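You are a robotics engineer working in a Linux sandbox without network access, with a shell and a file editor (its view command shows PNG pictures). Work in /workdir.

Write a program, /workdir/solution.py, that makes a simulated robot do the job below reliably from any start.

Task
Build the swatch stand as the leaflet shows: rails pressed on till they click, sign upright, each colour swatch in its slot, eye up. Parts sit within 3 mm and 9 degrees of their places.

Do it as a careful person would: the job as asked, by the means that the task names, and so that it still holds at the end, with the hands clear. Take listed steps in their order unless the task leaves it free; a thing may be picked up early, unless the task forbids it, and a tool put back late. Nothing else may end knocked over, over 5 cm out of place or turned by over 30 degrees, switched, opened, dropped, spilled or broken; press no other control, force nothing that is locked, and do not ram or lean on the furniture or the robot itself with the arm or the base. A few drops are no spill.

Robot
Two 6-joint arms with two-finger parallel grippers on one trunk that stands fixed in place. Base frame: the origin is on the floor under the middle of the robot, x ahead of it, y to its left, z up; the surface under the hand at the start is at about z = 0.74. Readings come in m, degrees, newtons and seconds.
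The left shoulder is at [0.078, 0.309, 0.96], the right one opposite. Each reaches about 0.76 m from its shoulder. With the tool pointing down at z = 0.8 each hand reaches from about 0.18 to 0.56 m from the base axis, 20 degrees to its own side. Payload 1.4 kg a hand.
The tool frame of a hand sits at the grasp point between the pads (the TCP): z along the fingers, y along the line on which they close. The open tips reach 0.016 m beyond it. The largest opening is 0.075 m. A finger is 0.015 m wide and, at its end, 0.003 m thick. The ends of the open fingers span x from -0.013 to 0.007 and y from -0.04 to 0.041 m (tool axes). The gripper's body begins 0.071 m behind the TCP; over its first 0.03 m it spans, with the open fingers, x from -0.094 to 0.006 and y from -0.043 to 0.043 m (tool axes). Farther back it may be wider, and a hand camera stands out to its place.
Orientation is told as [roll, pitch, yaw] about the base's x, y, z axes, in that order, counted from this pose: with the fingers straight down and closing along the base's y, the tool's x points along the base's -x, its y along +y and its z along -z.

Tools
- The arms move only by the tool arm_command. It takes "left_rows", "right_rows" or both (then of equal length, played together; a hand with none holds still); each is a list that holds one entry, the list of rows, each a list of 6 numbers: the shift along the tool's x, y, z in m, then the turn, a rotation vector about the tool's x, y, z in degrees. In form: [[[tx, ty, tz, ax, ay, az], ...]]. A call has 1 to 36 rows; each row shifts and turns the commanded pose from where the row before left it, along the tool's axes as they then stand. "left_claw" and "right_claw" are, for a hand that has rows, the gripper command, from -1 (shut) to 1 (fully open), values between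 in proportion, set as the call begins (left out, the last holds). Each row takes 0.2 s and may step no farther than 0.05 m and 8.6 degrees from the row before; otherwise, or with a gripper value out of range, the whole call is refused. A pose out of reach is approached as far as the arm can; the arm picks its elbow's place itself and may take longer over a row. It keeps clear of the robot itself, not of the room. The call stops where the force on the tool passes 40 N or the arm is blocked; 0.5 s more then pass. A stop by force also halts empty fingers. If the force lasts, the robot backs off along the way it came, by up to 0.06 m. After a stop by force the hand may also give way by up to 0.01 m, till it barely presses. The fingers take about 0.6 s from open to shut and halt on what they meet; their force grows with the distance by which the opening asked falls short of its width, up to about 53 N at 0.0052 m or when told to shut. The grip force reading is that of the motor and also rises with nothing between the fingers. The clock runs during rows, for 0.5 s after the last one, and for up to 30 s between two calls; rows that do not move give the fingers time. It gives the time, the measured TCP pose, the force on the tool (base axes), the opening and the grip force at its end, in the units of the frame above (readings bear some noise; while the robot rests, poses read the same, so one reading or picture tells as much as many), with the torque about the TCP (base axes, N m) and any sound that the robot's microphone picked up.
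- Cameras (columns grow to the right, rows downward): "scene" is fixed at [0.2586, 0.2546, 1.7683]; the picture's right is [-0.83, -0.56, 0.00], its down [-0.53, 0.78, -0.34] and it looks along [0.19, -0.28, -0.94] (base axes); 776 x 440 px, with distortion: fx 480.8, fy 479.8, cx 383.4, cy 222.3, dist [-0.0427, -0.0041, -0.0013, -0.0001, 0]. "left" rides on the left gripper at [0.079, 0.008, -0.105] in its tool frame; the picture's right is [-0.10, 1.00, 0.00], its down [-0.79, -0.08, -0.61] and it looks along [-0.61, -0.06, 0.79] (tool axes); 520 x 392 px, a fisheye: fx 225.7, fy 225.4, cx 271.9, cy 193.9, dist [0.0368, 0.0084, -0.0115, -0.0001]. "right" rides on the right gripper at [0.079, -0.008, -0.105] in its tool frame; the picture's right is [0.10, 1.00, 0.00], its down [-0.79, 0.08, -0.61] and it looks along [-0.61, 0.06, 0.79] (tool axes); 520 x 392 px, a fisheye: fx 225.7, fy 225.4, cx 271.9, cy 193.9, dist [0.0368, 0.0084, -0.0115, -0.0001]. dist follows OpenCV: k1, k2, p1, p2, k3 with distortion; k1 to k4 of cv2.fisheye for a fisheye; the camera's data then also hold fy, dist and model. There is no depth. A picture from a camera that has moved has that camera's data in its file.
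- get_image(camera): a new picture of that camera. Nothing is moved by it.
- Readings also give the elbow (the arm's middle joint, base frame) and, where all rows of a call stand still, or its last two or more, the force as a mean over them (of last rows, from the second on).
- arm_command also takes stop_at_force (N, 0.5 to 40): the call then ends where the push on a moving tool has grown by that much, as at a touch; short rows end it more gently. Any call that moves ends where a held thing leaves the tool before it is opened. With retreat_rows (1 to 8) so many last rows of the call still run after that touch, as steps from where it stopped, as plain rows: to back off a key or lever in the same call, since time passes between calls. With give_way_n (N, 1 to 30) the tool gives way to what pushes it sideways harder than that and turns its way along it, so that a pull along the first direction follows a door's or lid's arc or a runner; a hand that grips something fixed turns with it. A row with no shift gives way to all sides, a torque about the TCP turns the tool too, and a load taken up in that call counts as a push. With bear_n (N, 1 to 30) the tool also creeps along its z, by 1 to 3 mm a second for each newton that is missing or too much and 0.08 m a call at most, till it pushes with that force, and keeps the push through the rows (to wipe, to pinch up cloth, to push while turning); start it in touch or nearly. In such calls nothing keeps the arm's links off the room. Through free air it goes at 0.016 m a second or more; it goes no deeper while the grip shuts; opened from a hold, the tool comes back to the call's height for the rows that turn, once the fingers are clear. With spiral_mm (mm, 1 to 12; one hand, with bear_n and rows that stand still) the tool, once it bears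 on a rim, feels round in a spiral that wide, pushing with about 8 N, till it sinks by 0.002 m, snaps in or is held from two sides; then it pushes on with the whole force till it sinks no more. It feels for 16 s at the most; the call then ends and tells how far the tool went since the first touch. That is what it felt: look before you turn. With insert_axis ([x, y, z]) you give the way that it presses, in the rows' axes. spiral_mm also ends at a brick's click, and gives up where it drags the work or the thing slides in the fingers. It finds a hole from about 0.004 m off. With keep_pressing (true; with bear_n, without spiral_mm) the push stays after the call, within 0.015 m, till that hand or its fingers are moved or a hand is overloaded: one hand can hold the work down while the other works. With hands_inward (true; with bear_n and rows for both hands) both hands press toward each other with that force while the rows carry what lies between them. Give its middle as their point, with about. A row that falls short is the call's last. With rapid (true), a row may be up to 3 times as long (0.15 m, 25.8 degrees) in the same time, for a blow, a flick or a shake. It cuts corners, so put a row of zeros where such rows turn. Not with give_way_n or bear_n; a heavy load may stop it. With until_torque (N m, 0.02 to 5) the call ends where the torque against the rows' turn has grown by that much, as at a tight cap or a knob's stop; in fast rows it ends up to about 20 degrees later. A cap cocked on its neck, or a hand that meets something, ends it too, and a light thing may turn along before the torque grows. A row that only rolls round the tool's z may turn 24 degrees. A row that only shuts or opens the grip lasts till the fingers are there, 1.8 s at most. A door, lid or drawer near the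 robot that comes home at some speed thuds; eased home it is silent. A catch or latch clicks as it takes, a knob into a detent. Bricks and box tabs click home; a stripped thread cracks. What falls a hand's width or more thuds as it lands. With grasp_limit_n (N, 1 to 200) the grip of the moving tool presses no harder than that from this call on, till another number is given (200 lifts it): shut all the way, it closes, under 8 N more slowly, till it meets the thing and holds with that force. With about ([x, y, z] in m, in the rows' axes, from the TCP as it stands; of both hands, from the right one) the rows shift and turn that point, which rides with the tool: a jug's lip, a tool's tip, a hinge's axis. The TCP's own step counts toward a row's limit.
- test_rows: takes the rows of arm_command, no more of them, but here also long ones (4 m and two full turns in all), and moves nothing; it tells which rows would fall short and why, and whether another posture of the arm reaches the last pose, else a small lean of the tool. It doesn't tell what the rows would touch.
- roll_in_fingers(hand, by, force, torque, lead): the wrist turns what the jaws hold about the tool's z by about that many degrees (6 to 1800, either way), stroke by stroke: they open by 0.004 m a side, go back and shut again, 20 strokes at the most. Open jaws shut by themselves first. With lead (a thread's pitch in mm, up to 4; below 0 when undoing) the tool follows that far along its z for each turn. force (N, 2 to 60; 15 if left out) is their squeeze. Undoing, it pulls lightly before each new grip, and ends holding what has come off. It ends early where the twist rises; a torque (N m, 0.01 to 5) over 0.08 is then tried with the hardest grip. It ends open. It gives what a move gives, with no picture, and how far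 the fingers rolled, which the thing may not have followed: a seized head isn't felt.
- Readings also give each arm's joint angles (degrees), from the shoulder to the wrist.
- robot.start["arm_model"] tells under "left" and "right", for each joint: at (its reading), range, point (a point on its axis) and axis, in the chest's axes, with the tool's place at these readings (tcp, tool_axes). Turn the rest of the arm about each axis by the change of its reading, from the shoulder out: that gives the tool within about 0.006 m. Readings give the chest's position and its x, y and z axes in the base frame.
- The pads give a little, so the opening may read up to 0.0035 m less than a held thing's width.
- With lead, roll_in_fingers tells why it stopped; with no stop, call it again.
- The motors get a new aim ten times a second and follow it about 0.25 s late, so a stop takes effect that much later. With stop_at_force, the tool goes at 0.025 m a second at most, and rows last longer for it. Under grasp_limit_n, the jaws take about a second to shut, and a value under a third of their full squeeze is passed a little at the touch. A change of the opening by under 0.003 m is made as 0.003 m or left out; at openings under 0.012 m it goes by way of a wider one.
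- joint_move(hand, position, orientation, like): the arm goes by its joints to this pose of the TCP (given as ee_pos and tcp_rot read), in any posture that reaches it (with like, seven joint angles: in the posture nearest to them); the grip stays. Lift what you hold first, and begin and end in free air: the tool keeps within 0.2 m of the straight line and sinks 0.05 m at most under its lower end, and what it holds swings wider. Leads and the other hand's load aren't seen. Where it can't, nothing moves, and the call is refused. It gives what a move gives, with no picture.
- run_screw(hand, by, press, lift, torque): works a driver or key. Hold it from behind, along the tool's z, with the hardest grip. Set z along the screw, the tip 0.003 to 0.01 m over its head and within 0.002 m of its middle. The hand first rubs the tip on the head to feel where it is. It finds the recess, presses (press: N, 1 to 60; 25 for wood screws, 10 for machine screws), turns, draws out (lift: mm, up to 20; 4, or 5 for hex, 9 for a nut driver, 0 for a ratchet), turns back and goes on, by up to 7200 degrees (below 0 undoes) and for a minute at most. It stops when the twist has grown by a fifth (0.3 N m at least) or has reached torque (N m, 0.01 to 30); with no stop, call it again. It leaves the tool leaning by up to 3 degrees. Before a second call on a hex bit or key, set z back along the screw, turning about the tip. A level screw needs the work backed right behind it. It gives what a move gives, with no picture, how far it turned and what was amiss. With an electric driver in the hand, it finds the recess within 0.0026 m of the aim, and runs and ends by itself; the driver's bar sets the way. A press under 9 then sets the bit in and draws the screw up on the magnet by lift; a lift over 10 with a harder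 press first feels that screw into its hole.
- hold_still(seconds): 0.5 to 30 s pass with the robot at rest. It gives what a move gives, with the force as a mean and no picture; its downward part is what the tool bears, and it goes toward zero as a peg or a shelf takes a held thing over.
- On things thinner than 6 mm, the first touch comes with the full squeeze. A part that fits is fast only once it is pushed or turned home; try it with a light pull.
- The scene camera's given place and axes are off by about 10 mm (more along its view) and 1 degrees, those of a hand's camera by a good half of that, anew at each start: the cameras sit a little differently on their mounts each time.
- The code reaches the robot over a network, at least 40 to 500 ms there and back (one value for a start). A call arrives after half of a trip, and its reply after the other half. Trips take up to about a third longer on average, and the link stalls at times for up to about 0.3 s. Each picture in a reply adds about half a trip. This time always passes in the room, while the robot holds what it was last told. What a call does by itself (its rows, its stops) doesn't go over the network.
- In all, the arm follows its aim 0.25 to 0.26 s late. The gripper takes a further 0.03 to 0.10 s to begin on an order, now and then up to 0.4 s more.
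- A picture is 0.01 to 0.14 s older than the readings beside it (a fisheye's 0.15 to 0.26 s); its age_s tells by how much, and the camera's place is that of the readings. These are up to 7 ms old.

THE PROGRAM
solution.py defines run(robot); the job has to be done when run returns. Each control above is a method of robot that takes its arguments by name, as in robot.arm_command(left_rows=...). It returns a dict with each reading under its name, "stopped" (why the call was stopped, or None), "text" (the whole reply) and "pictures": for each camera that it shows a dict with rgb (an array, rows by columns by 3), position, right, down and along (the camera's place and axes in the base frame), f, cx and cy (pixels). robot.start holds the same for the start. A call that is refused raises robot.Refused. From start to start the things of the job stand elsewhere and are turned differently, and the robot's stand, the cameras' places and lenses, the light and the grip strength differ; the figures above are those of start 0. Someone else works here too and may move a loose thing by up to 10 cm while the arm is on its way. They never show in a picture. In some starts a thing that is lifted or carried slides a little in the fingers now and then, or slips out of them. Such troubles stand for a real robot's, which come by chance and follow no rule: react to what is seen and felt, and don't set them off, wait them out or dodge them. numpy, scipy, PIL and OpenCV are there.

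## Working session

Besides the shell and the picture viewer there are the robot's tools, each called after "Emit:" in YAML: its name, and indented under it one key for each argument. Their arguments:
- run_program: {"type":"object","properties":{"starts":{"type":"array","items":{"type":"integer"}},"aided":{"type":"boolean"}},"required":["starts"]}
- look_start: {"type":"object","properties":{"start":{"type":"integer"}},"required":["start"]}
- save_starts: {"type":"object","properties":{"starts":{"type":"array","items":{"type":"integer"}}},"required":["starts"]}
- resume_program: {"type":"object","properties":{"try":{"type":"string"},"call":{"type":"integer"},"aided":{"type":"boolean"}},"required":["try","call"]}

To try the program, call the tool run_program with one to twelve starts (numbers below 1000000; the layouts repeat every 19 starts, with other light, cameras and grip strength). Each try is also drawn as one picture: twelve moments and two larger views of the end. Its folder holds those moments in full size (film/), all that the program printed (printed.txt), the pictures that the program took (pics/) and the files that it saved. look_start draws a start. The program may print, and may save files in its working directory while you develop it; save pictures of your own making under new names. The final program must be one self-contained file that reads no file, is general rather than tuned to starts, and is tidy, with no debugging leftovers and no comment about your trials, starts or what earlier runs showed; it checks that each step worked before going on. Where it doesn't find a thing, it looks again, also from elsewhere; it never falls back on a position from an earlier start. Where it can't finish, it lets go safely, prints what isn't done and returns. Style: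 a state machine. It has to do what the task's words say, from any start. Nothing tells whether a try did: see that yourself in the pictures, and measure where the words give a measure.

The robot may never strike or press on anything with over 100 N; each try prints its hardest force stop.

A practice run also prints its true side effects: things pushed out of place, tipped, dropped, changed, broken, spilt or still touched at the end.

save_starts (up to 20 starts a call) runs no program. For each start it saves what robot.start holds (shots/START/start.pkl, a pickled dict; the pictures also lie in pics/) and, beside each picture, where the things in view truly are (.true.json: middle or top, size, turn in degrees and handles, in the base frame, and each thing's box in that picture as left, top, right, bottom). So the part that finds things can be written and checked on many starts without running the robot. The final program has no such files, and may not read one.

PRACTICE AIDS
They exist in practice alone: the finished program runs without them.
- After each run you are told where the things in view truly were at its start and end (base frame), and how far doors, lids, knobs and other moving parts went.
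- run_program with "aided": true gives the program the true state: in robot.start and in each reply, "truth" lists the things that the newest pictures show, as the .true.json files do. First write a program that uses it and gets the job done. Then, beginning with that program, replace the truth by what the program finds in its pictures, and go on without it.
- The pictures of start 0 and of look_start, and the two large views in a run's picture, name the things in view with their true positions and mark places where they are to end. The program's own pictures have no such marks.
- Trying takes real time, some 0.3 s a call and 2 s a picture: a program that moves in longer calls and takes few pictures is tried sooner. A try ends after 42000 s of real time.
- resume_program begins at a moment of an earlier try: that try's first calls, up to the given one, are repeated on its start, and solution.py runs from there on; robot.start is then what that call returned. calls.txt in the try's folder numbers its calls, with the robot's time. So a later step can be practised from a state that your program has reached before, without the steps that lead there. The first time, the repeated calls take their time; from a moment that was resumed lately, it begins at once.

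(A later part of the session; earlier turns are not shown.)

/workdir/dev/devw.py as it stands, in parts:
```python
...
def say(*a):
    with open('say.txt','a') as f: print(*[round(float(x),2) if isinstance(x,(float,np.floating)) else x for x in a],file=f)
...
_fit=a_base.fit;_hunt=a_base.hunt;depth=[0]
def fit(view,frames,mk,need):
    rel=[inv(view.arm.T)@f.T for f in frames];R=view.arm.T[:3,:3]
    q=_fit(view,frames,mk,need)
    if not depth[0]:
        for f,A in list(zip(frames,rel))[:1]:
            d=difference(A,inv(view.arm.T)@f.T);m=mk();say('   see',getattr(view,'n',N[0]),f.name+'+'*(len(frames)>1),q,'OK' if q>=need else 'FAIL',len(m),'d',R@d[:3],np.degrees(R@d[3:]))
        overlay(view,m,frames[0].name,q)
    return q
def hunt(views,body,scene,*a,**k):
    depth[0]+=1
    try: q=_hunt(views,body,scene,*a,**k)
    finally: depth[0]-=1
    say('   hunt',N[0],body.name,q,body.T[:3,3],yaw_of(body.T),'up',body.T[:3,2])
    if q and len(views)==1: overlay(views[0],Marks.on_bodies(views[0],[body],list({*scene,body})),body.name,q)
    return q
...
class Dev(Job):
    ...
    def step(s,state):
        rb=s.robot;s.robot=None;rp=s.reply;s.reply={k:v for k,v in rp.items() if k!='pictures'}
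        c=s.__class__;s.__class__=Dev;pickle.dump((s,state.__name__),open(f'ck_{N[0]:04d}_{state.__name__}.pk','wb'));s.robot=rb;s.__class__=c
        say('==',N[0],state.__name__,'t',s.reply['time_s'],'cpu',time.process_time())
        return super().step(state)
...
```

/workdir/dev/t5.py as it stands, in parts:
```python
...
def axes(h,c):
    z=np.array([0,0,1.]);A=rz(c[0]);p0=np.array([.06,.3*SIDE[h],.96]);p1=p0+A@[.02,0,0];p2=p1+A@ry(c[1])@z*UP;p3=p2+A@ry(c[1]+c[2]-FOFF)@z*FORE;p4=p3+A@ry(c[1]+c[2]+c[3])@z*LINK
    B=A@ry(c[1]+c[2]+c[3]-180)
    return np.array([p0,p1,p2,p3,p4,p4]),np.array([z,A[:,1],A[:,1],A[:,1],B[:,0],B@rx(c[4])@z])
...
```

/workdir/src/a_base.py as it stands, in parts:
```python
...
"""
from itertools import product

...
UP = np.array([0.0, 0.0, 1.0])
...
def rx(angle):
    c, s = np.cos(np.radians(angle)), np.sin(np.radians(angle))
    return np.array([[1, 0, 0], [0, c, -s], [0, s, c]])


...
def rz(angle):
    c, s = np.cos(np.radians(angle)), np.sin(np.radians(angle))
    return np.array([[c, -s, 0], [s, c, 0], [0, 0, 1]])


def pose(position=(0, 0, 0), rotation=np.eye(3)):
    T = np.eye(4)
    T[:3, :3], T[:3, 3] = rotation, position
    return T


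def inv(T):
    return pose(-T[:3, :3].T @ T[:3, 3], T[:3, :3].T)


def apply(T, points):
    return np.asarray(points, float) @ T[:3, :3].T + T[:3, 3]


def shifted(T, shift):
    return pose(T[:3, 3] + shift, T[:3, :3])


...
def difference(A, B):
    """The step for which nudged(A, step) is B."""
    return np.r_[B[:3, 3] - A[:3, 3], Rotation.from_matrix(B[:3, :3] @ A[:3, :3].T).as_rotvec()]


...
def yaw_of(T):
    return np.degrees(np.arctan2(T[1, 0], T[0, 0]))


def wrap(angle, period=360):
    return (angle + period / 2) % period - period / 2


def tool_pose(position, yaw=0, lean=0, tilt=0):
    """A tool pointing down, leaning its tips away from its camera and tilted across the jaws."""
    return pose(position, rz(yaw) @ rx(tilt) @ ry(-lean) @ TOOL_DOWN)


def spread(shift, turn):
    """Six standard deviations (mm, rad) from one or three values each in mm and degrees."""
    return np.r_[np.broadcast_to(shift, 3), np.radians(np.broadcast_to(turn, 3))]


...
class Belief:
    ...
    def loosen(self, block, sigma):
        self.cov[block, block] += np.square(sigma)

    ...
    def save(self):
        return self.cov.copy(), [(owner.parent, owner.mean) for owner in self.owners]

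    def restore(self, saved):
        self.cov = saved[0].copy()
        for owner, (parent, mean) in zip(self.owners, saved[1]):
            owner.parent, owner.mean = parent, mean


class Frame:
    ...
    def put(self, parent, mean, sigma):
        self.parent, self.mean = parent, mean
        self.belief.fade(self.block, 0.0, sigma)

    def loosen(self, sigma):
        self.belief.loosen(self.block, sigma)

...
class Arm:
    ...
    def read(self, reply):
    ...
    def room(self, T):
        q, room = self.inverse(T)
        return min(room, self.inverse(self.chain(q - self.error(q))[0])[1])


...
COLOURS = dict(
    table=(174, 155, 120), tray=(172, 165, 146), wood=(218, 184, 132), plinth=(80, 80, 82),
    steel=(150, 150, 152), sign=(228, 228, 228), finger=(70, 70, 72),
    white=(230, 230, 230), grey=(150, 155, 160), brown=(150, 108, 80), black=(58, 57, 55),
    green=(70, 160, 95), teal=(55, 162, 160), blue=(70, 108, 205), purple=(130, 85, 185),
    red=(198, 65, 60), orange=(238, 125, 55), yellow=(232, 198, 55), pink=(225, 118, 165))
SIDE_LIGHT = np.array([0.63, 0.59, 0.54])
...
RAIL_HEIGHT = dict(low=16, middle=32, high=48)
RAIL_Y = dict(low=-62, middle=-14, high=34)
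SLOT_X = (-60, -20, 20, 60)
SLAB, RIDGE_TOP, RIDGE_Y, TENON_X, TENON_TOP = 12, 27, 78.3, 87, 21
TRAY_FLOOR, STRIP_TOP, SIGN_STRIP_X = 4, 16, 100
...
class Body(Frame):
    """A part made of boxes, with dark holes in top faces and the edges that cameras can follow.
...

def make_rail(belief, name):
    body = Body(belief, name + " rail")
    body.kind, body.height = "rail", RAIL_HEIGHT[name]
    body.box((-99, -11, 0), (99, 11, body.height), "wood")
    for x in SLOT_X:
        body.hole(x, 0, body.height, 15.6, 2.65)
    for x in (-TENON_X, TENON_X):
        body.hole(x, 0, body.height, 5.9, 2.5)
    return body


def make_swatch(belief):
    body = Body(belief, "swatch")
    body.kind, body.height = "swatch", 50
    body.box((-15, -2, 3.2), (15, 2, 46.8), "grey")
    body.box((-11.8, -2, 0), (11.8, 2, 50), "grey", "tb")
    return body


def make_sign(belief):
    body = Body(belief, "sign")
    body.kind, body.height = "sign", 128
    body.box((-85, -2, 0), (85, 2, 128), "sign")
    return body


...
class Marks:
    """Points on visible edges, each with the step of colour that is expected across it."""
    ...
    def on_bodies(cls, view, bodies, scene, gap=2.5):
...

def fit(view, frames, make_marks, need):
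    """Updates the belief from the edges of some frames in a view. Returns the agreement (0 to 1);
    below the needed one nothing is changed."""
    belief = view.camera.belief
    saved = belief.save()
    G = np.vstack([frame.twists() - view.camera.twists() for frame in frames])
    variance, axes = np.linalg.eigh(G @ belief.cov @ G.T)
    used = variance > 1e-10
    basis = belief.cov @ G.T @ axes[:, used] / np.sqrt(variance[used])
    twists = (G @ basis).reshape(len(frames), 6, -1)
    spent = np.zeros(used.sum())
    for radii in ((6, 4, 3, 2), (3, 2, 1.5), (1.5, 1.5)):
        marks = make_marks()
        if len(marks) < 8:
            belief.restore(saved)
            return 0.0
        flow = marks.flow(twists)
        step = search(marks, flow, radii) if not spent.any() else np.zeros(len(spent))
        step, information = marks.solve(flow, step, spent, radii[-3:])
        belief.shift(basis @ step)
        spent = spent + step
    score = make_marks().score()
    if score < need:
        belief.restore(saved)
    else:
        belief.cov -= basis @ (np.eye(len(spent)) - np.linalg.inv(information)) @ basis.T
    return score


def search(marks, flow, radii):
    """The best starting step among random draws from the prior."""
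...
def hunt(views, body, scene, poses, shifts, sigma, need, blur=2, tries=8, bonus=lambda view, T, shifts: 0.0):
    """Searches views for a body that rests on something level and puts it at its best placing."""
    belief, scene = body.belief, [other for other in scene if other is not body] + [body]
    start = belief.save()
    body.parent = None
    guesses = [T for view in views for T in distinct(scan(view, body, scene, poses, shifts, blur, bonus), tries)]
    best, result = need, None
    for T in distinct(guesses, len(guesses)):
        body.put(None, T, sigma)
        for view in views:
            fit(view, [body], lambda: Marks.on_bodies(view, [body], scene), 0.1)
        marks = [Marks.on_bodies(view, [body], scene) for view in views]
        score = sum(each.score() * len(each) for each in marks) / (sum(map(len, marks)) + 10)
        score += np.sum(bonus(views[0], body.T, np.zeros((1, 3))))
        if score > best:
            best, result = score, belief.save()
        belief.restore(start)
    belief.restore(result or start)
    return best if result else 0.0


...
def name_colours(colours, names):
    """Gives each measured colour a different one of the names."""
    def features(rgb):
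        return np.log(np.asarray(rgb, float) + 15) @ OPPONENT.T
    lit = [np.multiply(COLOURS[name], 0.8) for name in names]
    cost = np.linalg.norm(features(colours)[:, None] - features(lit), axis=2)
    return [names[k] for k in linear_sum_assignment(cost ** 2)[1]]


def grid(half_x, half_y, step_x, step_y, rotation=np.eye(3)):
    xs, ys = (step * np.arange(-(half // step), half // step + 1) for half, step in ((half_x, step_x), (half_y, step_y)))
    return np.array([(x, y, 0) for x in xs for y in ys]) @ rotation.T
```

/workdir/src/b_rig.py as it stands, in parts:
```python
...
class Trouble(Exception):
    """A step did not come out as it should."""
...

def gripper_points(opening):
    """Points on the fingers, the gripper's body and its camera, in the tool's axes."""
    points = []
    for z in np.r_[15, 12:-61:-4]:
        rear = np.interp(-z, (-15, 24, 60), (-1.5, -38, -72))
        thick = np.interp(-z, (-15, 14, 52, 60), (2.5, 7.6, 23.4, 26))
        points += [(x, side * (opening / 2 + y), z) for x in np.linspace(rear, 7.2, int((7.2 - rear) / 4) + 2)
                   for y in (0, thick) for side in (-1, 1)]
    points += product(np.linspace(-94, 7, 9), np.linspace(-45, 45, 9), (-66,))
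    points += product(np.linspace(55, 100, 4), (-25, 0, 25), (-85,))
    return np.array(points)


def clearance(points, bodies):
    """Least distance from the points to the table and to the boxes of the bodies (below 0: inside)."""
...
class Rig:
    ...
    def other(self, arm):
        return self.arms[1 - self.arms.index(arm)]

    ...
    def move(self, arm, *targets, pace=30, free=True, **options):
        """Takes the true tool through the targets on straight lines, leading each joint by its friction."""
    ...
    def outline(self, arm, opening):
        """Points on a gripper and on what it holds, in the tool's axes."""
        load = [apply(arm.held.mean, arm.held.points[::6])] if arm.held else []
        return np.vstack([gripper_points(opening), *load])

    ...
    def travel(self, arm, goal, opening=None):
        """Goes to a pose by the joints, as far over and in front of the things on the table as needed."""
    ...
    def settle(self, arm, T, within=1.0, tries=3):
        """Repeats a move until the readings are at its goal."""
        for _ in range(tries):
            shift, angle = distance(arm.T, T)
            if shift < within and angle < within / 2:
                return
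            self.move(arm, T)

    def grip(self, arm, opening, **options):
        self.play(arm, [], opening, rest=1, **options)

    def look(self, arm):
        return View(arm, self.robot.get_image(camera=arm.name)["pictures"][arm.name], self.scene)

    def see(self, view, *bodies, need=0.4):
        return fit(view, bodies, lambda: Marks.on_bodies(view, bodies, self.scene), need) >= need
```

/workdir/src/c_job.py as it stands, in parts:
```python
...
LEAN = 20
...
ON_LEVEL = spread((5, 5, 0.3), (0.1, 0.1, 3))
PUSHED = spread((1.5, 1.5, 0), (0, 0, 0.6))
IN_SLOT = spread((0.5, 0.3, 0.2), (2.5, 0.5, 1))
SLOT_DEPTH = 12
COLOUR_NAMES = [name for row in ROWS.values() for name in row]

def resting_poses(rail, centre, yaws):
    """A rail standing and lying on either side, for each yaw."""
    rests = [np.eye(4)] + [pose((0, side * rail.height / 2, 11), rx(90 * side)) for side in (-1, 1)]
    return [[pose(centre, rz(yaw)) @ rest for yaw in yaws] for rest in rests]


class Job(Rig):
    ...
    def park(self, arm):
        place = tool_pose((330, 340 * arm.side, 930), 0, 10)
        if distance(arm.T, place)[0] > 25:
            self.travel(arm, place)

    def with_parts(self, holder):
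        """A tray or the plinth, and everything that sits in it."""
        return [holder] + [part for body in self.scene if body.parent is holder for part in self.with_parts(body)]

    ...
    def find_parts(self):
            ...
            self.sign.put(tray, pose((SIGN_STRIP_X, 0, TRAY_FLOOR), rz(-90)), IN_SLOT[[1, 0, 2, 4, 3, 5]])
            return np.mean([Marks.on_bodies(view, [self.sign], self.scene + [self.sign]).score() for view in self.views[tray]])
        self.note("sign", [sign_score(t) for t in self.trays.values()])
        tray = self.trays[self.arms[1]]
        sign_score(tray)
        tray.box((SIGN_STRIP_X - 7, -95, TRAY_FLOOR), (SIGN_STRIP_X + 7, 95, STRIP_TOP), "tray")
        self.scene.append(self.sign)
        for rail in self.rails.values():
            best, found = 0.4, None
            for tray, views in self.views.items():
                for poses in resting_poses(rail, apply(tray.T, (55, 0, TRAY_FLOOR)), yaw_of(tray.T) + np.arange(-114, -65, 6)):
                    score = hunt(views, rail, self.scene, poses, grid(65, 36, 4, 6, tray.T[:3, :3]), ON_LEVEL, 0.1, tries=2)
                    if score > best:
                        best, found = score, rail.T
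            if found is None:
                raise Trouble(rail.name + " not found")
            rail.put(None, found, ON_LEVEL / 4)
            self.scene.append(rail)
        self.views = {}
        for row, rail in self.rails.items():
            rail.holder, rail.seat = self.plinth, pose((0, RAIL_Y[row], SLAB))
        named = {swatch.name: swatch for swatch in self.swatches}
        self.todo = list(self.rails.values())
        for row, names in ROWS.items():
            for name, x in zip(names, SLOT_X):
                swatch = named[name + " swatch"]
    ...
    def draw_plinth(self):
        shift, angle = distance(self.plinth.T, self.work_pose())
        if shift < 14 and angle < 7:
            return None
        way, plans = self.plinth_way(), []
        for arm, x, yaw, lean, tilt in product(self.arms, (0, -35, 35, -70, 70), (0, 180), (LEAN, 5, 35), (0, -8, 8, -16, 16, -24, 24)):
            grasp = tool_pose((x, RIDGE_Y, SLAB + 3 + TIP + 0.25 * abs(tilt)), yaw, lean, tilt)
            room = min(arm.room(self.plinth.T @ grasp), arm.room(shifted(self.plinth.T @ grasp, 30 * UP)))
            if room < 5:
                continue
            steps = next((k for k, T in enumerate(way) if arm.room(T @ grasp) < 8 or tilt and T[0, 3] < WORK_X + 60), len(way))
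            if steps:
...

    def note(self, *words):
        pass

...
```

View /workdir/v/a.png

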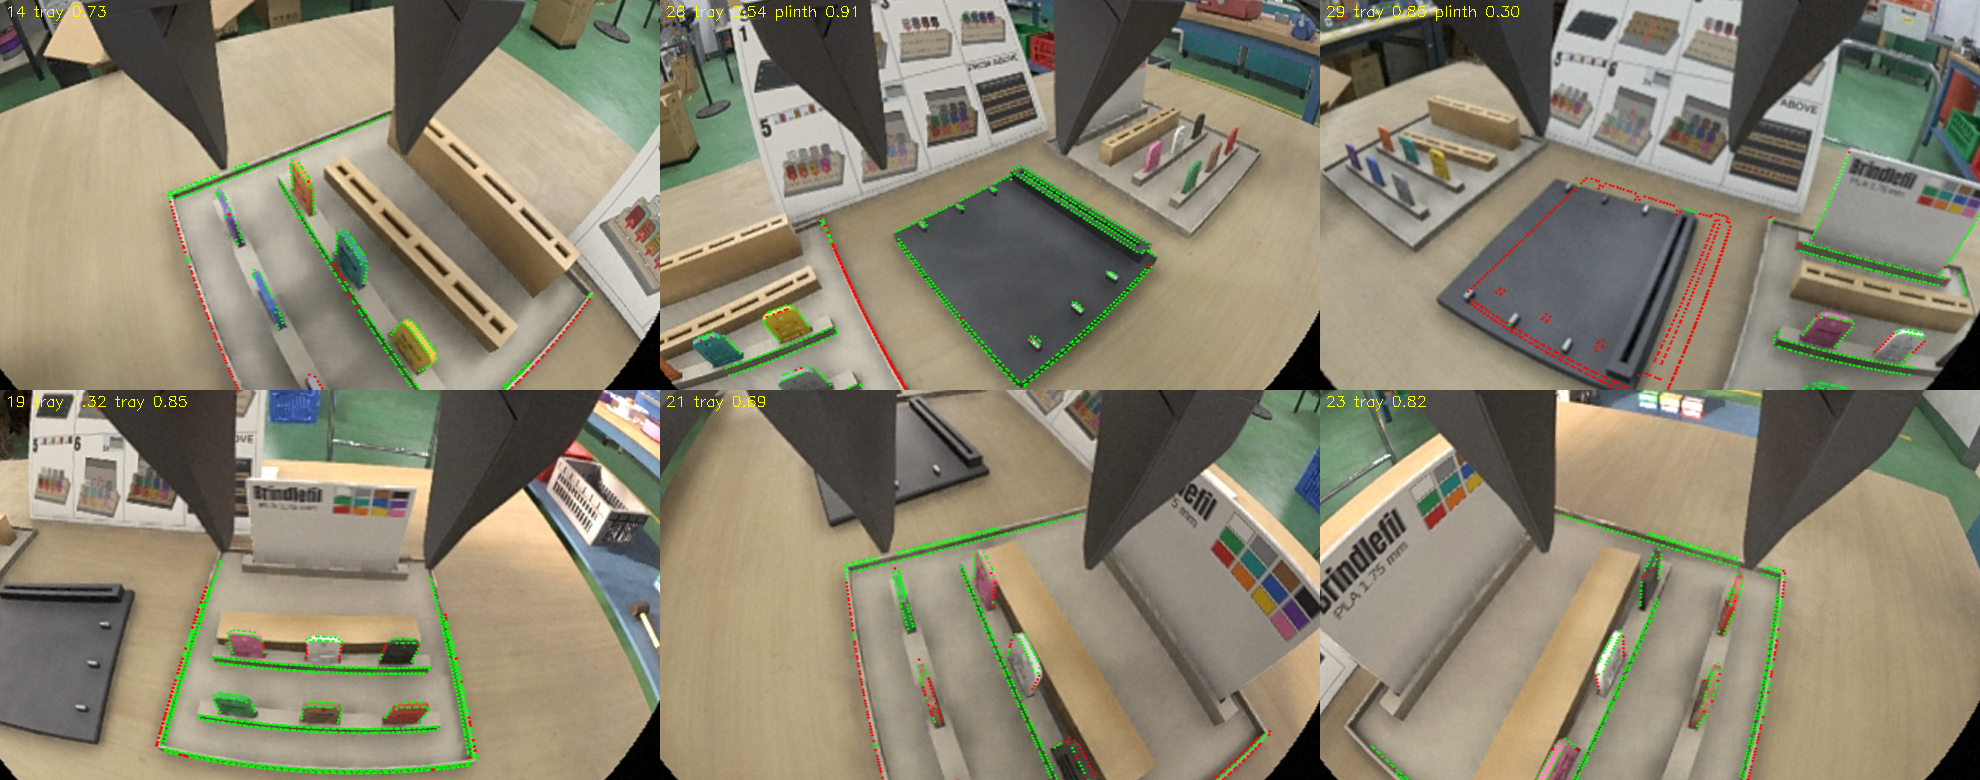

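```bash
cd /workdir; python3 - <<'E'
p='src/a_base.py';s=open(p).read()
s=s.replace('''def fit(view, frames, make_marks, need):
    """Updates the belief from the edges of some frames in a view. Returns the agreement (0 to 1);
    below the needed one nothing is changed."""''','''def fit(view, frames, make_marks, need, close=False):
    """Updates the belief from the edges of some frames in a view, without a search if they are known
    to be close. Returns the agreement (0 to 1); below the needed one nothing is changed."""''')
s=s.replace("    for radii in ((6, 4, 3, 2), (3, 2, 1.5), (1.5, 1.5)):","    for radii in ((6, 4, 3, 2), (3, 2, 1.5), (1.5, 1.5))[2 * close:]:")
s=s.replace("step = search(marks, flow, radii) if not spent.any() else np.zeros(len(spent))","step = np.zeros(len(spent)) if close or spent.any() else search(marks, flow, radii)")
s=s.replace('''    belief.restore(result or start)
    return best if result else 0.0
''','''    if not result:
        belief.restore(start)
        return 0.0
    belief.restore((start[0], result[1]))
    body.put(None, body.T, sigma * (6, 6, 1, 1, 1, 3))
    for view in views:
        fit(view, [body], lambda: Marks.on_bodies(view, [body], scene), 0.1, close=True)
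    return best
''')
s=s.replace("lit = [np.multiply(COLOURS[name], 0.8) for name in names]","lit = [COLOURS[name] * SIDE_LIGHT * 1.05 for name in names]")
s=s.replace('''def make_rail(belief, name):
    body = Body(belief, name + " rail")
    body.kind, body.height = "rail", RAIL_HEIGHT[name]''','''def make_rail(belief, name):
    body = Body(belief, name + " rail")
    body.kind, body.height, body.width, body.depth = "rail", RAIL_HEIGHT[name], 22, TENON_TOP - SLAB''')
s=s.replace('body.kind, body.height = "swatch", 50','body.kind, body.height, body.width, body.depth = "swatch", 50, 4, SLOT_DEPTH')
s=s.replace('body.kind, body.height = "sign", 128','body.kind, body.height, body.width, body.depth = "sign", 128, 4, SLOT_DEPTH')
s=s.replace("SLOT_X = (-60, -20, 20, 60)","SLOT_X, SLOT_DEPTH = (-60, -20, 20, 60), 12")
open(p,'w').write(s)

p='src/c_job.py';s=open(p).read()
s=s.replace("SLOT_DEPTH = 12\n","IN_JAWS = spread((1.0, 0.15, 1.0), (0.5, 1.0, 0.5))\n")
i=s.index("            best, found = 0.4, None");j=s.index("            self.scene.append(rail)")
s=s[:i]+'''            start, results = self.belief.save(), []
            for tray, views in self.views.items():
                for poses in resting_poses(rail, apply(tray.T, (55, 0, TRAY_FLOOR)), yaw_of(tray.T) + np.arange(-114, -65, 6)):
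                    score = hunt(views, rail, self.scene, poses, grid(65, 36, 4, 6, tray.T[:3, :3]), ON_LEVEL, 0.4, tries=2)
                    results.append((score, self.belief.save()))
                    self.belief.restore(start)
            score, found = max(results, key=lambda result: result[0])
            if not score:
                raise Trouble(rail.name + " not found")
            self.belief.restore(found)
'''+s[j:]
s=s.replace("        if shift < 14 and angle < 7:\n            return None","        if shift < 14 and angle < 7:\n            return self.pick")
s=s.replace('''    def note(''','''    def observe(self, arm, part):
        """Takes a picture and fits the things near the hand, then the part. Returns whether that was seen."""
        view = self.look(arm)
        for holder in (*self.trays.values(), self.plinth):
            if holder is not part and np.linalg.norm((holder.T - arm.T)[:2, 3]) < 200:
                self.see(view, *(body for body in self.with_parts(holder) if body is not part))
        return self.see(view, part)

    def within_reach(self, arm, T):
        """The pose, drawn back toward the shoulder as far as the arm's reach asks."""
        for _ in range(40):
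            if arm.room(T) >= 2:
                break
            T = shifted(T, 4 * unit((arm.base - T[:3, 3]) * (1, 1, 0)))
        return T

    def plan_grasp(self, part):
        """The cheapest way to take a standing part by its faces: arm, tool pose in its axes, way back, opening."""
        places = dict(rail=(0, -30, 30, -60, 60), swatch=(0,), sign=(0,))[part.kind]
        deepest = dict(rail=min(part.height - 3, 22), swatch=14, sign=16)[part.kind]
        options = [(abs(x) / 10 + abs(tilt) / 2 + abs(lean - LEAN) / 8 + 12 * (deepest / bite - 1) + 0.1 * (yaw == 0),
                    x, bite, yaw, lean, tilt)
                   for x, bite, yaw, lean, tilt in product(places, np.linspace(deepest, 3, 6), (0, 180), (LEAN, 5, -10), range(-33, 34, 3))]
        best, things = (np.inf,), self.scene + self.unseen
        for (cost, x, bite, yaw, lean, tilt), arm in product(sorted(options), self.arms):
            if cost >= best[0]:
                break
            grasp = tool_pose((x, 0, part.height - bite), yaw, lean, tilt) @ pose((-3, 0, -14))
            back = rz(yaw) @ rx(tilt) @ UP
            way = [part.T @ shifted(grasp, back * step) for step in (0, 10, 25)]
            if min(arm.room(way[0]), arm.room(way[2])) < 3:
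                continue
            if part.kind != "rail" and abs(wrap(yaw_of(part.holder.T) + yaw)) > 90:
                continue
            for opening in part.width + np.array([16, 10, 24]):
                gap = min(clearance(apply(T, gripper_points(opening)), things) for T in way)
                total = cost + 4 * max(0, 2.5 - gap) ** 2 + 0.2 * max(0, 6 - gap) + np.linalg.norm(arm.base - way[0][:3, 3]) / 100 - 3
                if gap > 0 and total < best[0]:
                    best = total, arm, grasp, back, opening, (x, bite, yaw, lean, tilt, gap)
        if len(best) == 1:
            raise Trouble("no way to take the " + part.name)
        self.note("grasp", part.name, best[0], best[1].name, best[4], np.round(best[5], 1))
        return best[1:5]

    def take_over(self, arm, part):
        """Notes that a part is now between the shut jaws, which have set its faces along their own."""
        T = inv(arm.T) @ part.T
        face = T[:3, np.abs(T[1, :3]).argmax()]
        turn = Rotation.align_vectors([(0, 1, 0)], [face * np.sign(face[1])])[0].as_matrix()
        tips = np.array([3, 0, 10])
        T = shifted(pose(rotation=turn) @ shifted(T, -tips), tips)
        T[1, 3] -= apply(T, (0, 0, part.height / 2))[1]
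        part.put(arm, T, IN_JAWS)
        arm.held = part

    def pick(self):
        if not self.todo:
            return None
        part = self.todo[0]
        arm, grasp, back, opening = self.plan_grasp(part)
        self.park(self.other(arm))

        def before(step):
            return part.T @ shifted(grasp, back * step)
        self.travel(arm, self.within_reach(arm, before(60)), opening)
        self.observe(arm, part)
        self.move(arm, before(25))
        self.observe(arm, part)
        self.settle(arm, before(25), 2.0, 1)
        self.move(arm, before(0), pace=10)
        self.observe(arm, part)
        self.settle(arm, before(0), 1.5, 2)
        self.grip(arm, 0)
        self.take_over(arm, part)
        start = arm.T
        self.move(arm, self.within_reach(arm, shifted(start, 18 * UP)), pace=6, free=False)
        self.move(arm, self.within_reach(arm, shifted(start, 65 * UP)))
        self.observe(arm, part)
        self.arm = arm
        return self.carry

    def over_seat(self, part, height):
        """The tool pose that holds a part this far above its seat."""
        return part.holder.T @ shifted(part.seat, height * UP) @ inv(part.mean)

    def offset(self, part):
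        """Shift (mm) and turn (degrees) of a part from its seat, in its holder's axes."""
        step = difference(part.seat, inv(part.holder.T) @ part.T)
        return np.r_[step[:3], np.degrees(step[3:])]

    def carry(self):
        arm, part = self.arm, self.arm.held
        if part.kind == "rail" and self.over_seat(part, 0)[0, 0] > 0:
            part.seat = part.seat @ pose(rotation=rz(180))
        self.travel(arm, self.over_seat(part, part.depth + 55))
        self.observe(arm, part)
        self.move(arm, self.over_seat(part, part.depth + 15))
        self.observe(arm, part)
        return self.insert

    def insert(self):
        arm, part = self.arm, self.arm.held
        for _ in range(4):
            self.move(arm, self.over_seat(part, part.depth + 3))
            self.observe(arm, part)
            self.note("off", self.offset(part))
            if np.all(np.abs(self.offset(part)[:2]) < 0.5):
                break
        self.move(arm, self.over_seat(part, -3), pace=3, free=False)
        self.plinth.loosen(PUSHED)
        self.observe(arm, part)
        self.note("in", self.offset(part))
        return self.release

    def release(self):
        arm, part = self.arm, self.arm.held
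        self.grip(arm, part.width + 14)
        part.put(part.holder, inv(part.holder.T) @ part.T, IN_SLOT * 2)
        arm.held = None
        self.move(arm, shifted(arm.T, 50 * UP), pace=15)
        self.observe(arm, part)
        self.note("left", self.offset(part))
        self.todo.remove(part)
        return self.pick

    def note(''')
open(p,'w').write(s)
p='src/a_base.py';s=open(p).read()
s=s.replace('''def pose(position''','''def unit(vector):
    return vector / np.linalg.norm(vector)


def pose(position''',1)
open(p,'w').write(s)
p='src/b_rig.py';s=open(p).read()
s=s.replace("def gripper_points(opening):","@cache\ndef gripper_points(opening):").replace("gripper_points(opening), *load","gripper_points(round(opening)), *load")
open(p,'w').write(s)
p='src/a_base.py';s=open(p).read()
s=s.replace("from itertools import product","from functools import cache\nfrom itertools import product")
open(p,'w').write(s)
p='dev/devw.py';s=open(p).read()
s=s.replace("def fit(view,frames,mk,need):","def fit(view,frames,mk,need,**k):").replace("q=_fit(view,frames,mk,need)","q=_fit(view,frames,mk,need,**k)")
s=s.replace("        c=s.__class__;","        vw=s.views;s.views={}\n        c=s.__class__;").replace("s.robot=rb;s.__class__=c","s.robot=rb;s.__class__=c;s.views=vw")
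s=s.replace("    say('   hunt',","    if q: say('   hunt',")
open(p,'w').write(s)
E
cat > solution.py <<'E'
import sys;sys.path.insert(0,'/workdir/dev')
from devw import run
E
export OMP_NUM_THREADS=1 OPENBLAS_NUM_THREADS=1; python3 -V; time python3 dev/fake.py 0; grep '#\|!!\|FAIL\|Error\|Trouble\|^end' runs/fake_start0/say.txt | cut -c1-150 | head -60
```

```text
Python 3.13.15
calls 500
  # ['grey swatch', 'blue swatch', 'purple swatch', 'yellow swatch', 'teal swatch', 'orange swatch'] [[95.0, 90.0, 85.0], [44.0, 63.0, 109.0], [81.0, 
  # ['red swatch', 'brown swatch', 'green swatch', 'black swatch', 'white swatch', 'pink swatch'] [[125.0, 38.0, 32.0], [95.0, 63.0, 43.0], [44.0, 93.
  # sign [np.float32(-0.005223088), np.float32(0.68168974)]
  # plan right 19 19 [ 0.  78.3 30.5] [-0.3  0.  -0.9]
  # grasp low rail 4.88 left 32 [  0.   13.  180.    5.    0.    2.8]
  # off [ 0.8  0.6 11.4 -0.  -0.1 -0.2]
  # off [-1.  -0.2 13.   0.1  0.1  0.1]
  # off [ 1.   0.4 11.3 -0.1 -0.1 -0.1]
  # off [-0.9 -0.2 12.8  0.1  0.1  0.1]
  # in [ 0.2 -0.6  0.1 -0.1 -0.1  0.1]
  # left [ 0.2 -0.6  0.1 -0.1 -0.3  0. ]
  # grasp middle rail 2.3 right 38 [  0.  22. 180.  20.   0.   8.]
  # off [ 1.4 -0.9 11.3 -0.1 -0.2  0. ]
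  # off [-1.4  0.6 13.1 -0.   0.2 -0.1]
  # off [ 1.4 -0.7 11.  -0.  -0.2  0. ]
  # off [-1.4  0.7 13.   0.   0.2 -0. ]
  # in [-0.2  0.9  0.   0.2 -0.  -0. ]
  # left [-0.2  0.9  0.   0.3 -0.1 -0. ]
  # grasp high rail 7.34 left 46 [  0.   22.  180.   20.   -9.    8.7]
  # off [ 0.9 -0.6 11.3 -0.1  0.1  0. ]
  # off [-0.4 -0.7 12.3 -0.  -0.1 -0. ]
  # off [ 0.6  0.1 11.4 -0.1  0.1  0. ]
  # off [-0.5 -0.3 12.4  0.  -0.1 -0. ]
  # in [ 0.1 -0.6  0.   0.  -0.1 -0. ]
  # left [ 0.2 -0.6  0.  -0.  -0.1 -0. ]
  # grasp white swatch 1.66 right 20 [  0.  14. 180.  20.   0.   8.]
  # off [ 0.7 -0.6 14.5  0.   0.1  0.1]
  # off [-0.3  0.4 15.6 -0.  -0.1  0.1]
  # in [ 0.3  0.5 -0.5 -0.  -0.   0. ]
  # left [ 0.2  0.7 -0.5 -0.3 -0.3 -0. ]
  # grasp grey swatch 1.16 left 20 [  0.  14. 180.  20.   0.   8.]
  # off [ 1.2  0.4 14.5 -0.   0.1  0. ]
  # off [-0.8 -0.9 15.6 -0.1  0.   0. ]
  # off [ 1.   0.6 14.4 -0.   0.  -0. ]
  # off [-0.8 -0.7 15.6 -0.1 -0.  -0. ]
  # in [ 0.1 -0.9  0.1 -0.   0.   0. ]
  # left [-0.1 -1.   0.1  0.3 -0.2  0.3]
  # grasp brown swatch 1.1 right 20 [  0.  14. 180.  20.   0.   8.]
  # off [ 1.7 -0.5 14.5 -0.1 -0.2  0.1]
  # off [-1.7  0.2 15.8 -0.   0.1 -0.1]
  # off [ 0.6 -0.6 16.4 -0.2  0.1 -0. ]
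  # off [-1.1  0.4 14.9  0.1 -0.  -0.1]
  # in [ 0.7  1.6  0.7  0.2 -0.1 -0. ]
  # left [ 1.   2.   0.6  0.8 -0.  -1. ]
  # grasp black swatch 1.72 right 20 [  0.  14. 180.  20.   0.   8.]
  # off [ 1.5  0.  15.2 -0.   0.  -0. ]
  # off [-1.2 -0.2 15.8 -0.1  0.2  0.1]
  # off [ 2.3  1.4 14.3  0.3 -0.2 -0. ]
  # off [-1.7 -0.7 15.6 -0.1  0.2  0. ]
  # in [ 0.7  1.6 -0.5  0.1 -0.1  0. ]
  # left [ 0.8  1.5 -0.6 -0.4 -0.8 -0.2]
  # grasp green swatch 1.15 right 20 [  0.  14. 180.  20.   0.   8.]
  # off [ 0.8  0.2 14.6  0.2  0.1  0.3]
  # off [-0.6  0.2 15.6 -0.1 -0.  -0.2]
  # off [ 0.6 -0.1 14.5  0.1  0.   0.2]
  # off [-0.6  0.1 15.5 -0.1 -0.1 -0.2]
  # in [ 0.6  0.9  0.1 -0.1 -0.1 -0.1]
  # left [ 0.7  0.8  0.1 -0.7 -0.4 -0.3]
  # grasp teal swatch 1.7 left 20 [  0.  14. 180.  20.   0.   8.]
  # off [ 0.6 -1.3 14.6 -0.2  0.  -0.1]
real	1m35.508s
user	1m34.334s
sys	0m1.160s
```

```bash
cd /workdir; cat > solution.py <<'E'
import sys;sys.path.insert(0,'/workdir/dev')
import devw
from devw import *
class X(Dev):
    def pick(s):
        if len(s.todo)<=10: return None
        return super().pick()
def run(robot): devw.run(robot,X)
E
```

```text
(no output)
```

Emit:
run_program:
  starts: [0]

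```text
start 0: the program ran to its end; ended at 319 s after 212 calls; force stops 0; side effects: none; picture: runs/010_start0/film.png
truly, at the start (base frame, m): swatch stand plinth middle [0.468, 0.013, 0.753], turned -165.0 degrees; colour swatch middle [0.435, -0.375, 0.769], turned -90.0 degrees; colour swatch middle [0.504, 0.371, 0.769], turned -93.0 degrees; colour swatch middle [0.496, 0.232, 0.769], turned -93.0 degrees; colour swatch middle [0.495, -0.235, 0.769], turned -90.0 degrees; colour swatch middle [0.435, -0.235, 0.769], turned -90.0 degrees; colour swatch middle [0.5, 0.302, 0.769], turned -93.0 degrees; colour swatch middle [0.44, 0.305, 0.769], turned -93.0 degrees; colour swatch middle [0.444, 0.375, 0.769], turned -93.0 degrees; colour swatch middle [0.495, -0.305, 0.769], turned -90.0 degrees; colour swatch middle [0.437, 0.235, 0.769], turned -93.0 degrees; colour swatch middle [0.435, -0.305, 0.769], turned -90.0 degrees; colour swatch middle [0.495, -0.375, 0.769], turned -90.0 degrees; header sign middle [0.62, -0.305, 0.808], turned -90.0 degrees; low rail middle [0.56, 0.298, 0.752], turned -93.0 degrees; middle rail middle [0.555, -0.305, 0.76], turned -90.0 degrees
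truly, at the end (base frame, m): swatch stand plinth middle [0.336, -0.001, 0.753], turned -179.0 degrees; colour swatch middle [0.435, -0.375, 0.769], turned -90.0 degrees; colour swatch middle [0.504, 0.371, 0.769], turned -93.0 degrees; colour swatch middle [0.497, 0.232, 0.769], turned -93.0 degrees; colour swatch middle [0.495, -0.235, 0.769], turned -90.0 degrees; colour swatch middle [0.435, -0.235, 0.769], turned -90.0 degrees; colour swatch middle [0.5, 0.302, 0.769], turned -93.0 degrees; colour swatch middle [0.44, 0.305, 0.769], turned -93.0 degrees; colour swatch middle [0.444, 0.375, 0.769], turned -93.0 degrees; colour swatch middle [0.396, -0.034, 0.817], turned -179.0 degrees; colour swatch middle [0.356, -0.035, 0.817], turned -179.0 degrees; colour swatch middle [0.317, -0.035, 0.817], turned -179.0 degrees; colour swatch middle [0.495, -0.375, 0.769], turned -90.0 degrees; header sign middle [0.62, -0.305, 0.808], turned -90.0 degrees; low rail middle [0.336, 0.061, 0.762], turned -179.0 degrees; middle rail middle [0.336, 0.013, 0.77], turned -179.0 degrees
```

```bash
cd /workdir; awk '/== .* pick/{c++} c>=1 && c<=1' runs/010_start0/say.txt | cut -c1-170; grep '#\|!!\|FAIL\|Error\|Trouble\|^end\|sound\|click' runs/010_start0/say.txt | cut -c1-170 | tail -42
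```

```text
== 42 pick t 86.8 cpu 14.6
  # grasp low rail 5.31 left 32 [  0.   11.  180.   20.    0.    2.6]
   43 l to [567.7 291.  823.2] err [-2.2 -1.1 -1.2] [0.1 0.1 0.2] F [-4. -0.  0.] op 32.6
   see 44 tray+ 0.86 OK 634 d [ 0.  -1.7  0.8] [ 0.   0.  -0.1]
   see 44 low rail 0.73 OK 254 d [-0.2 -0.  -0. ] [ 0.  0. -0.]
   45 l to [568.1 290.4 788.3] err [-0.2 -0.7 -0.1] [ 0.1 -0.3 -0.5] F [ 1. -0.  0.] op 32.6
   see 46 tray+ 0.86 OK 611 d [-0.  -0.7  0.4] [-0.   0.  -0.1]
   see 46 low rail 0.71 OK 260 d [-0.   0.   0.1] [-0. -0. -0.]
   47 l to [568.1 290.3 763.3] err [ 0.5 -2.5  0.8] [-0.3 -0.  -0.1] F [11. -0.  0.] op 32.6
   see 48 tray+ 0.84 OK 494 d [-0.  -0.4  0.2] [ 0. -0.  0.]
   see 48 low rail 0.58 OK 259 d [-0.   0.1  0.1] [-0. -0.  0.]
   49 l to [568.1 290.4 763.3] err [-1.4  1.7 -1.1] [-0.   0.2  0.1] F [ 3. -1. -1.] op 32.6
   50 l to [568.1 290.4 763.3] err [-1.   1.2  0.7] [0.  0.3 0.1] F [-8.  0.  1.] op 32.6
   51 l play  [567.9 290.6 764.3] F [-1.9, 0.4, -1.2] op 21.1  
   52 l to [567.9 290.6 782.3] err [ 1.6 -0.7 -1.3] [ 0.   0.2 -0. ] F [ 8. -1. -2.] op 21.1
   53 l to [567.9 290.6 829.3] err [ 1.2 -1.7 -1.5] [-0.  -0.  -0.1] F [ 3.  1. -2.] op 20.9
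   see 54 tray+ 0.85 OK 620 d [-0.3 -0.3  0.5] [ 0.   0.  -0.1]
   see 54 low rail 0.5 OK 204 d [ 0.1  0.6 -0.3] [-0.1  0.1 -0. ]
== 54 carry t 103.8 cpu 15.7
   55 l to [336.5  58.5 836.5] err [ 4.3 -0.4  2.8] [-0.2 -0.1  0.2] F [ 2. -3. -4.] op 20.9
   see 56 plinth 0.92 OK 381 d [ 1.  -1.9  1.8] [-0.5  0.2  0.3]
   see 56 low rail 0.84 OK 204 d [-0.1  0.   0.2] [-0.1  0.   0. ]
   57 l to [337.   58.5 796.4] err [ 1.  -0.9 -3.1] [-0.   0.2  0.1] F [ 0.  0. -1.] op 20.9
   see 58 plinth 0.88 OK 384 d [ 0.5 -1.2  0.7] [-0.2  0.1  0.2]
   see 58 low rail 0.85 OK 204 d [-0.   0.   0.1] [-0.1 -0.   0. ]
== 58 insert t 110.5 cpu 15.91
   59 l to [337.   58.3 784.4] err [ 0.9 -1.3 -0.9] [ 0.2 -0.   0.4] F [ 2. -2. -0.] op 20.9
   see 60 plinth 0.86 OK 367 d [-0.3 -1.   0.5] [-0.2  0.1  0.1]
   see 60 low rail 0.86 OK 204 d [-0.   0.   0.1] [-0.1 -0.   0. ]
  # off [-1.3  0.2 10.9 -0.3  0.1  0.3]
   61 l to [336.9  58.1 784.3] err [0.6 0.1 0.3] [ 0.1 -0.   0. ] F [ 4. -3. -4.] op 20.9
   see 62 plinth 0.88 OK 377 d [ 0.6 -0.2  0.6] [-0.1 -0.   0.1]
   see 62 low rail 0.87 OK 204 d [-0. -0.  0.] [-0. -0.  0.]
  # off [-0.1 -0.2 11.8 -0.1  0.  -0.1]
   63 l to [336.9  58.1 769.3] err [-0.1  0.4  5.2] [-0.3  0.1 -0. ] F [-1. -0.  3.] op 20.9
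   see 64 plinth 0.86 OK 375 d [ 0.5  0.7 -0.3] [0.  0.  0.2]
   see 64 low rail 0.9 OK 202 d [-0. -0.  0.] [-0.1 -0.   0. ]
  # in [ 0.5  0.4  2.5  0.4 -0.1 -0.2]
== 64 release t 115.9 cpu 16.17
   65 l play  [337.1  58.3 771.9] F [0.1, 0.2, 1.4] op 36.1  
   66 l to [337.1  58.3 821.9] err [ 0.7 -1.   3.7] [-0.6 -0.4 -0. ] F [-0.  0. -2.] op 36.1
   see 67 plinth 0.92 OK 388 d [-0.2 -1.1  0.4] [-0.2  0.1  0. ]
   see 67 low rail 0.93 OK 254 d [ 1.2 -0.4  0.7] [-1.5 -0.8  0. ]
  # left [-1.   0.7  0.2  2.   0.7 -0. ]
  # in [ 0.5  0.4  2.5  0.4 -0.1 -0.2]
  # left [-1.   0.7  0.2  2.   0.7 -0. ]
  # grasp middle rail 2.31 right 38 [  0.  22. 180.  20.   0.   8.]
  # off [ 1.9  0.  10.6 -0.  -0.1  0.2]
  # off [ 0.5  1.4 10.7  0.2 -0.1 -0.1]
  # off [-1.2 -1.2 15.2  0.1 -0.  -0. ]
  # off [-0.5 -0.6 12.9 -0.1  0.  -0. ]
  # in [ 0.1  0.6  2.7  0.2  0.  -0. ]
  # left [ 1.   1.1  3.7  0.8 -0.1 -0. ]
  # grasp high rail 7.43 left 46 [  0.   22.  180.   20.   -9.    8.7]
  # off [ 0.8  0.1 11.2  0.  -0.2 -0.1]
  # off [ 0.6  0.4 11.6  0.1 -0.1 -0.1]
  # off [ 0.6  0.7 12.   0.2 -0.1 -0.1]
  # off [-1.1  0.6 12.2 -0.1  0.3 -0.1]
  # in [ 0.3  0.4  1.5  0.1  0.4 -0. ]
  # left [ 0.5  0.4  1.7  0.1 -0.2  0.1]
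  # grasp white swatch 1.66 right 20 [  0.  14. 180.  20.   0.   8.]
   see 132 white swatch 0.3 FAIL 44 d [0. 0. 0.] [0. 0. 0.]
   see 135 white swatch 0.29 FAIL 45 d [0. 0. 0.] [0. 0. 0.]
   see 139 white swatch 0.32 FAIL 28 d [0. 0. 0.] [0. 0. 0.]
  # off [ 1.1  0.  15.7 -0.2 -0.1  0.3]
  # off [ 0.6  0.2 13.6  0.4 -0.2 -0.2]
  # off [-0.3 -0.5 13.5  0.2 -0.  -0.1]
  # off [ 0.7 -0.5 12.5  0.1  0.4  0.1]
  # in [-0.8 -0.7  2.  -0.1  0.5 -0.1]
  # left [-1.  -0.4 -1.3  0.5 -0.9  0.3]
  # grasp grey swatch 1.25 left 20 [  0.  14. 180.  20.   0.   8.]
  # off [-1.1 -1.8 14.7 -0.2 -0.2  0.4]
  # off [-0.7 -1.6 13.6 -0.1  0.1  0.2]
  # off [-1.4  1.3 16.4  0.2  0.1 -0.1]
  # off [-0.4  0.5 14.9 -0.1  0.4 -0.1]
   see 182 grey swatch 0.33 FAIL 18 d [0. 0. 0.] [0. 0. 0.]
  # in [-0.   0.6  1.3  0.1  0.2 -0.1]
   see 185 grey swatch 0.33 FAIL 27 d [0. 0. 0.] [0. 0. 0.]
  # left [ 0.4  0.5  1.1  0.1  0.1 -0. ]
  # grasp brown swatch 1.11 right 20 [  0.  14. 180.  20.   0.   8.]
  # off [ 0.4 -0.7 14.9  0.1 -0.   0.1]
  # off [-0.1 -1.1 14.3  0.   0.2  0.2]
  # off [ 0.4  0.5 14.6  0.   0.1  0.1]
  # in [-1.  -0.6  9.  -0.3  0.4  0.1]
  # left [ 0.2 -0.1  9.8 -2.2  0.4 -2.1]
end 212 t 318.8 cpu 25.64 plinth [340.6  -5.5 740.7] 179.68
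```

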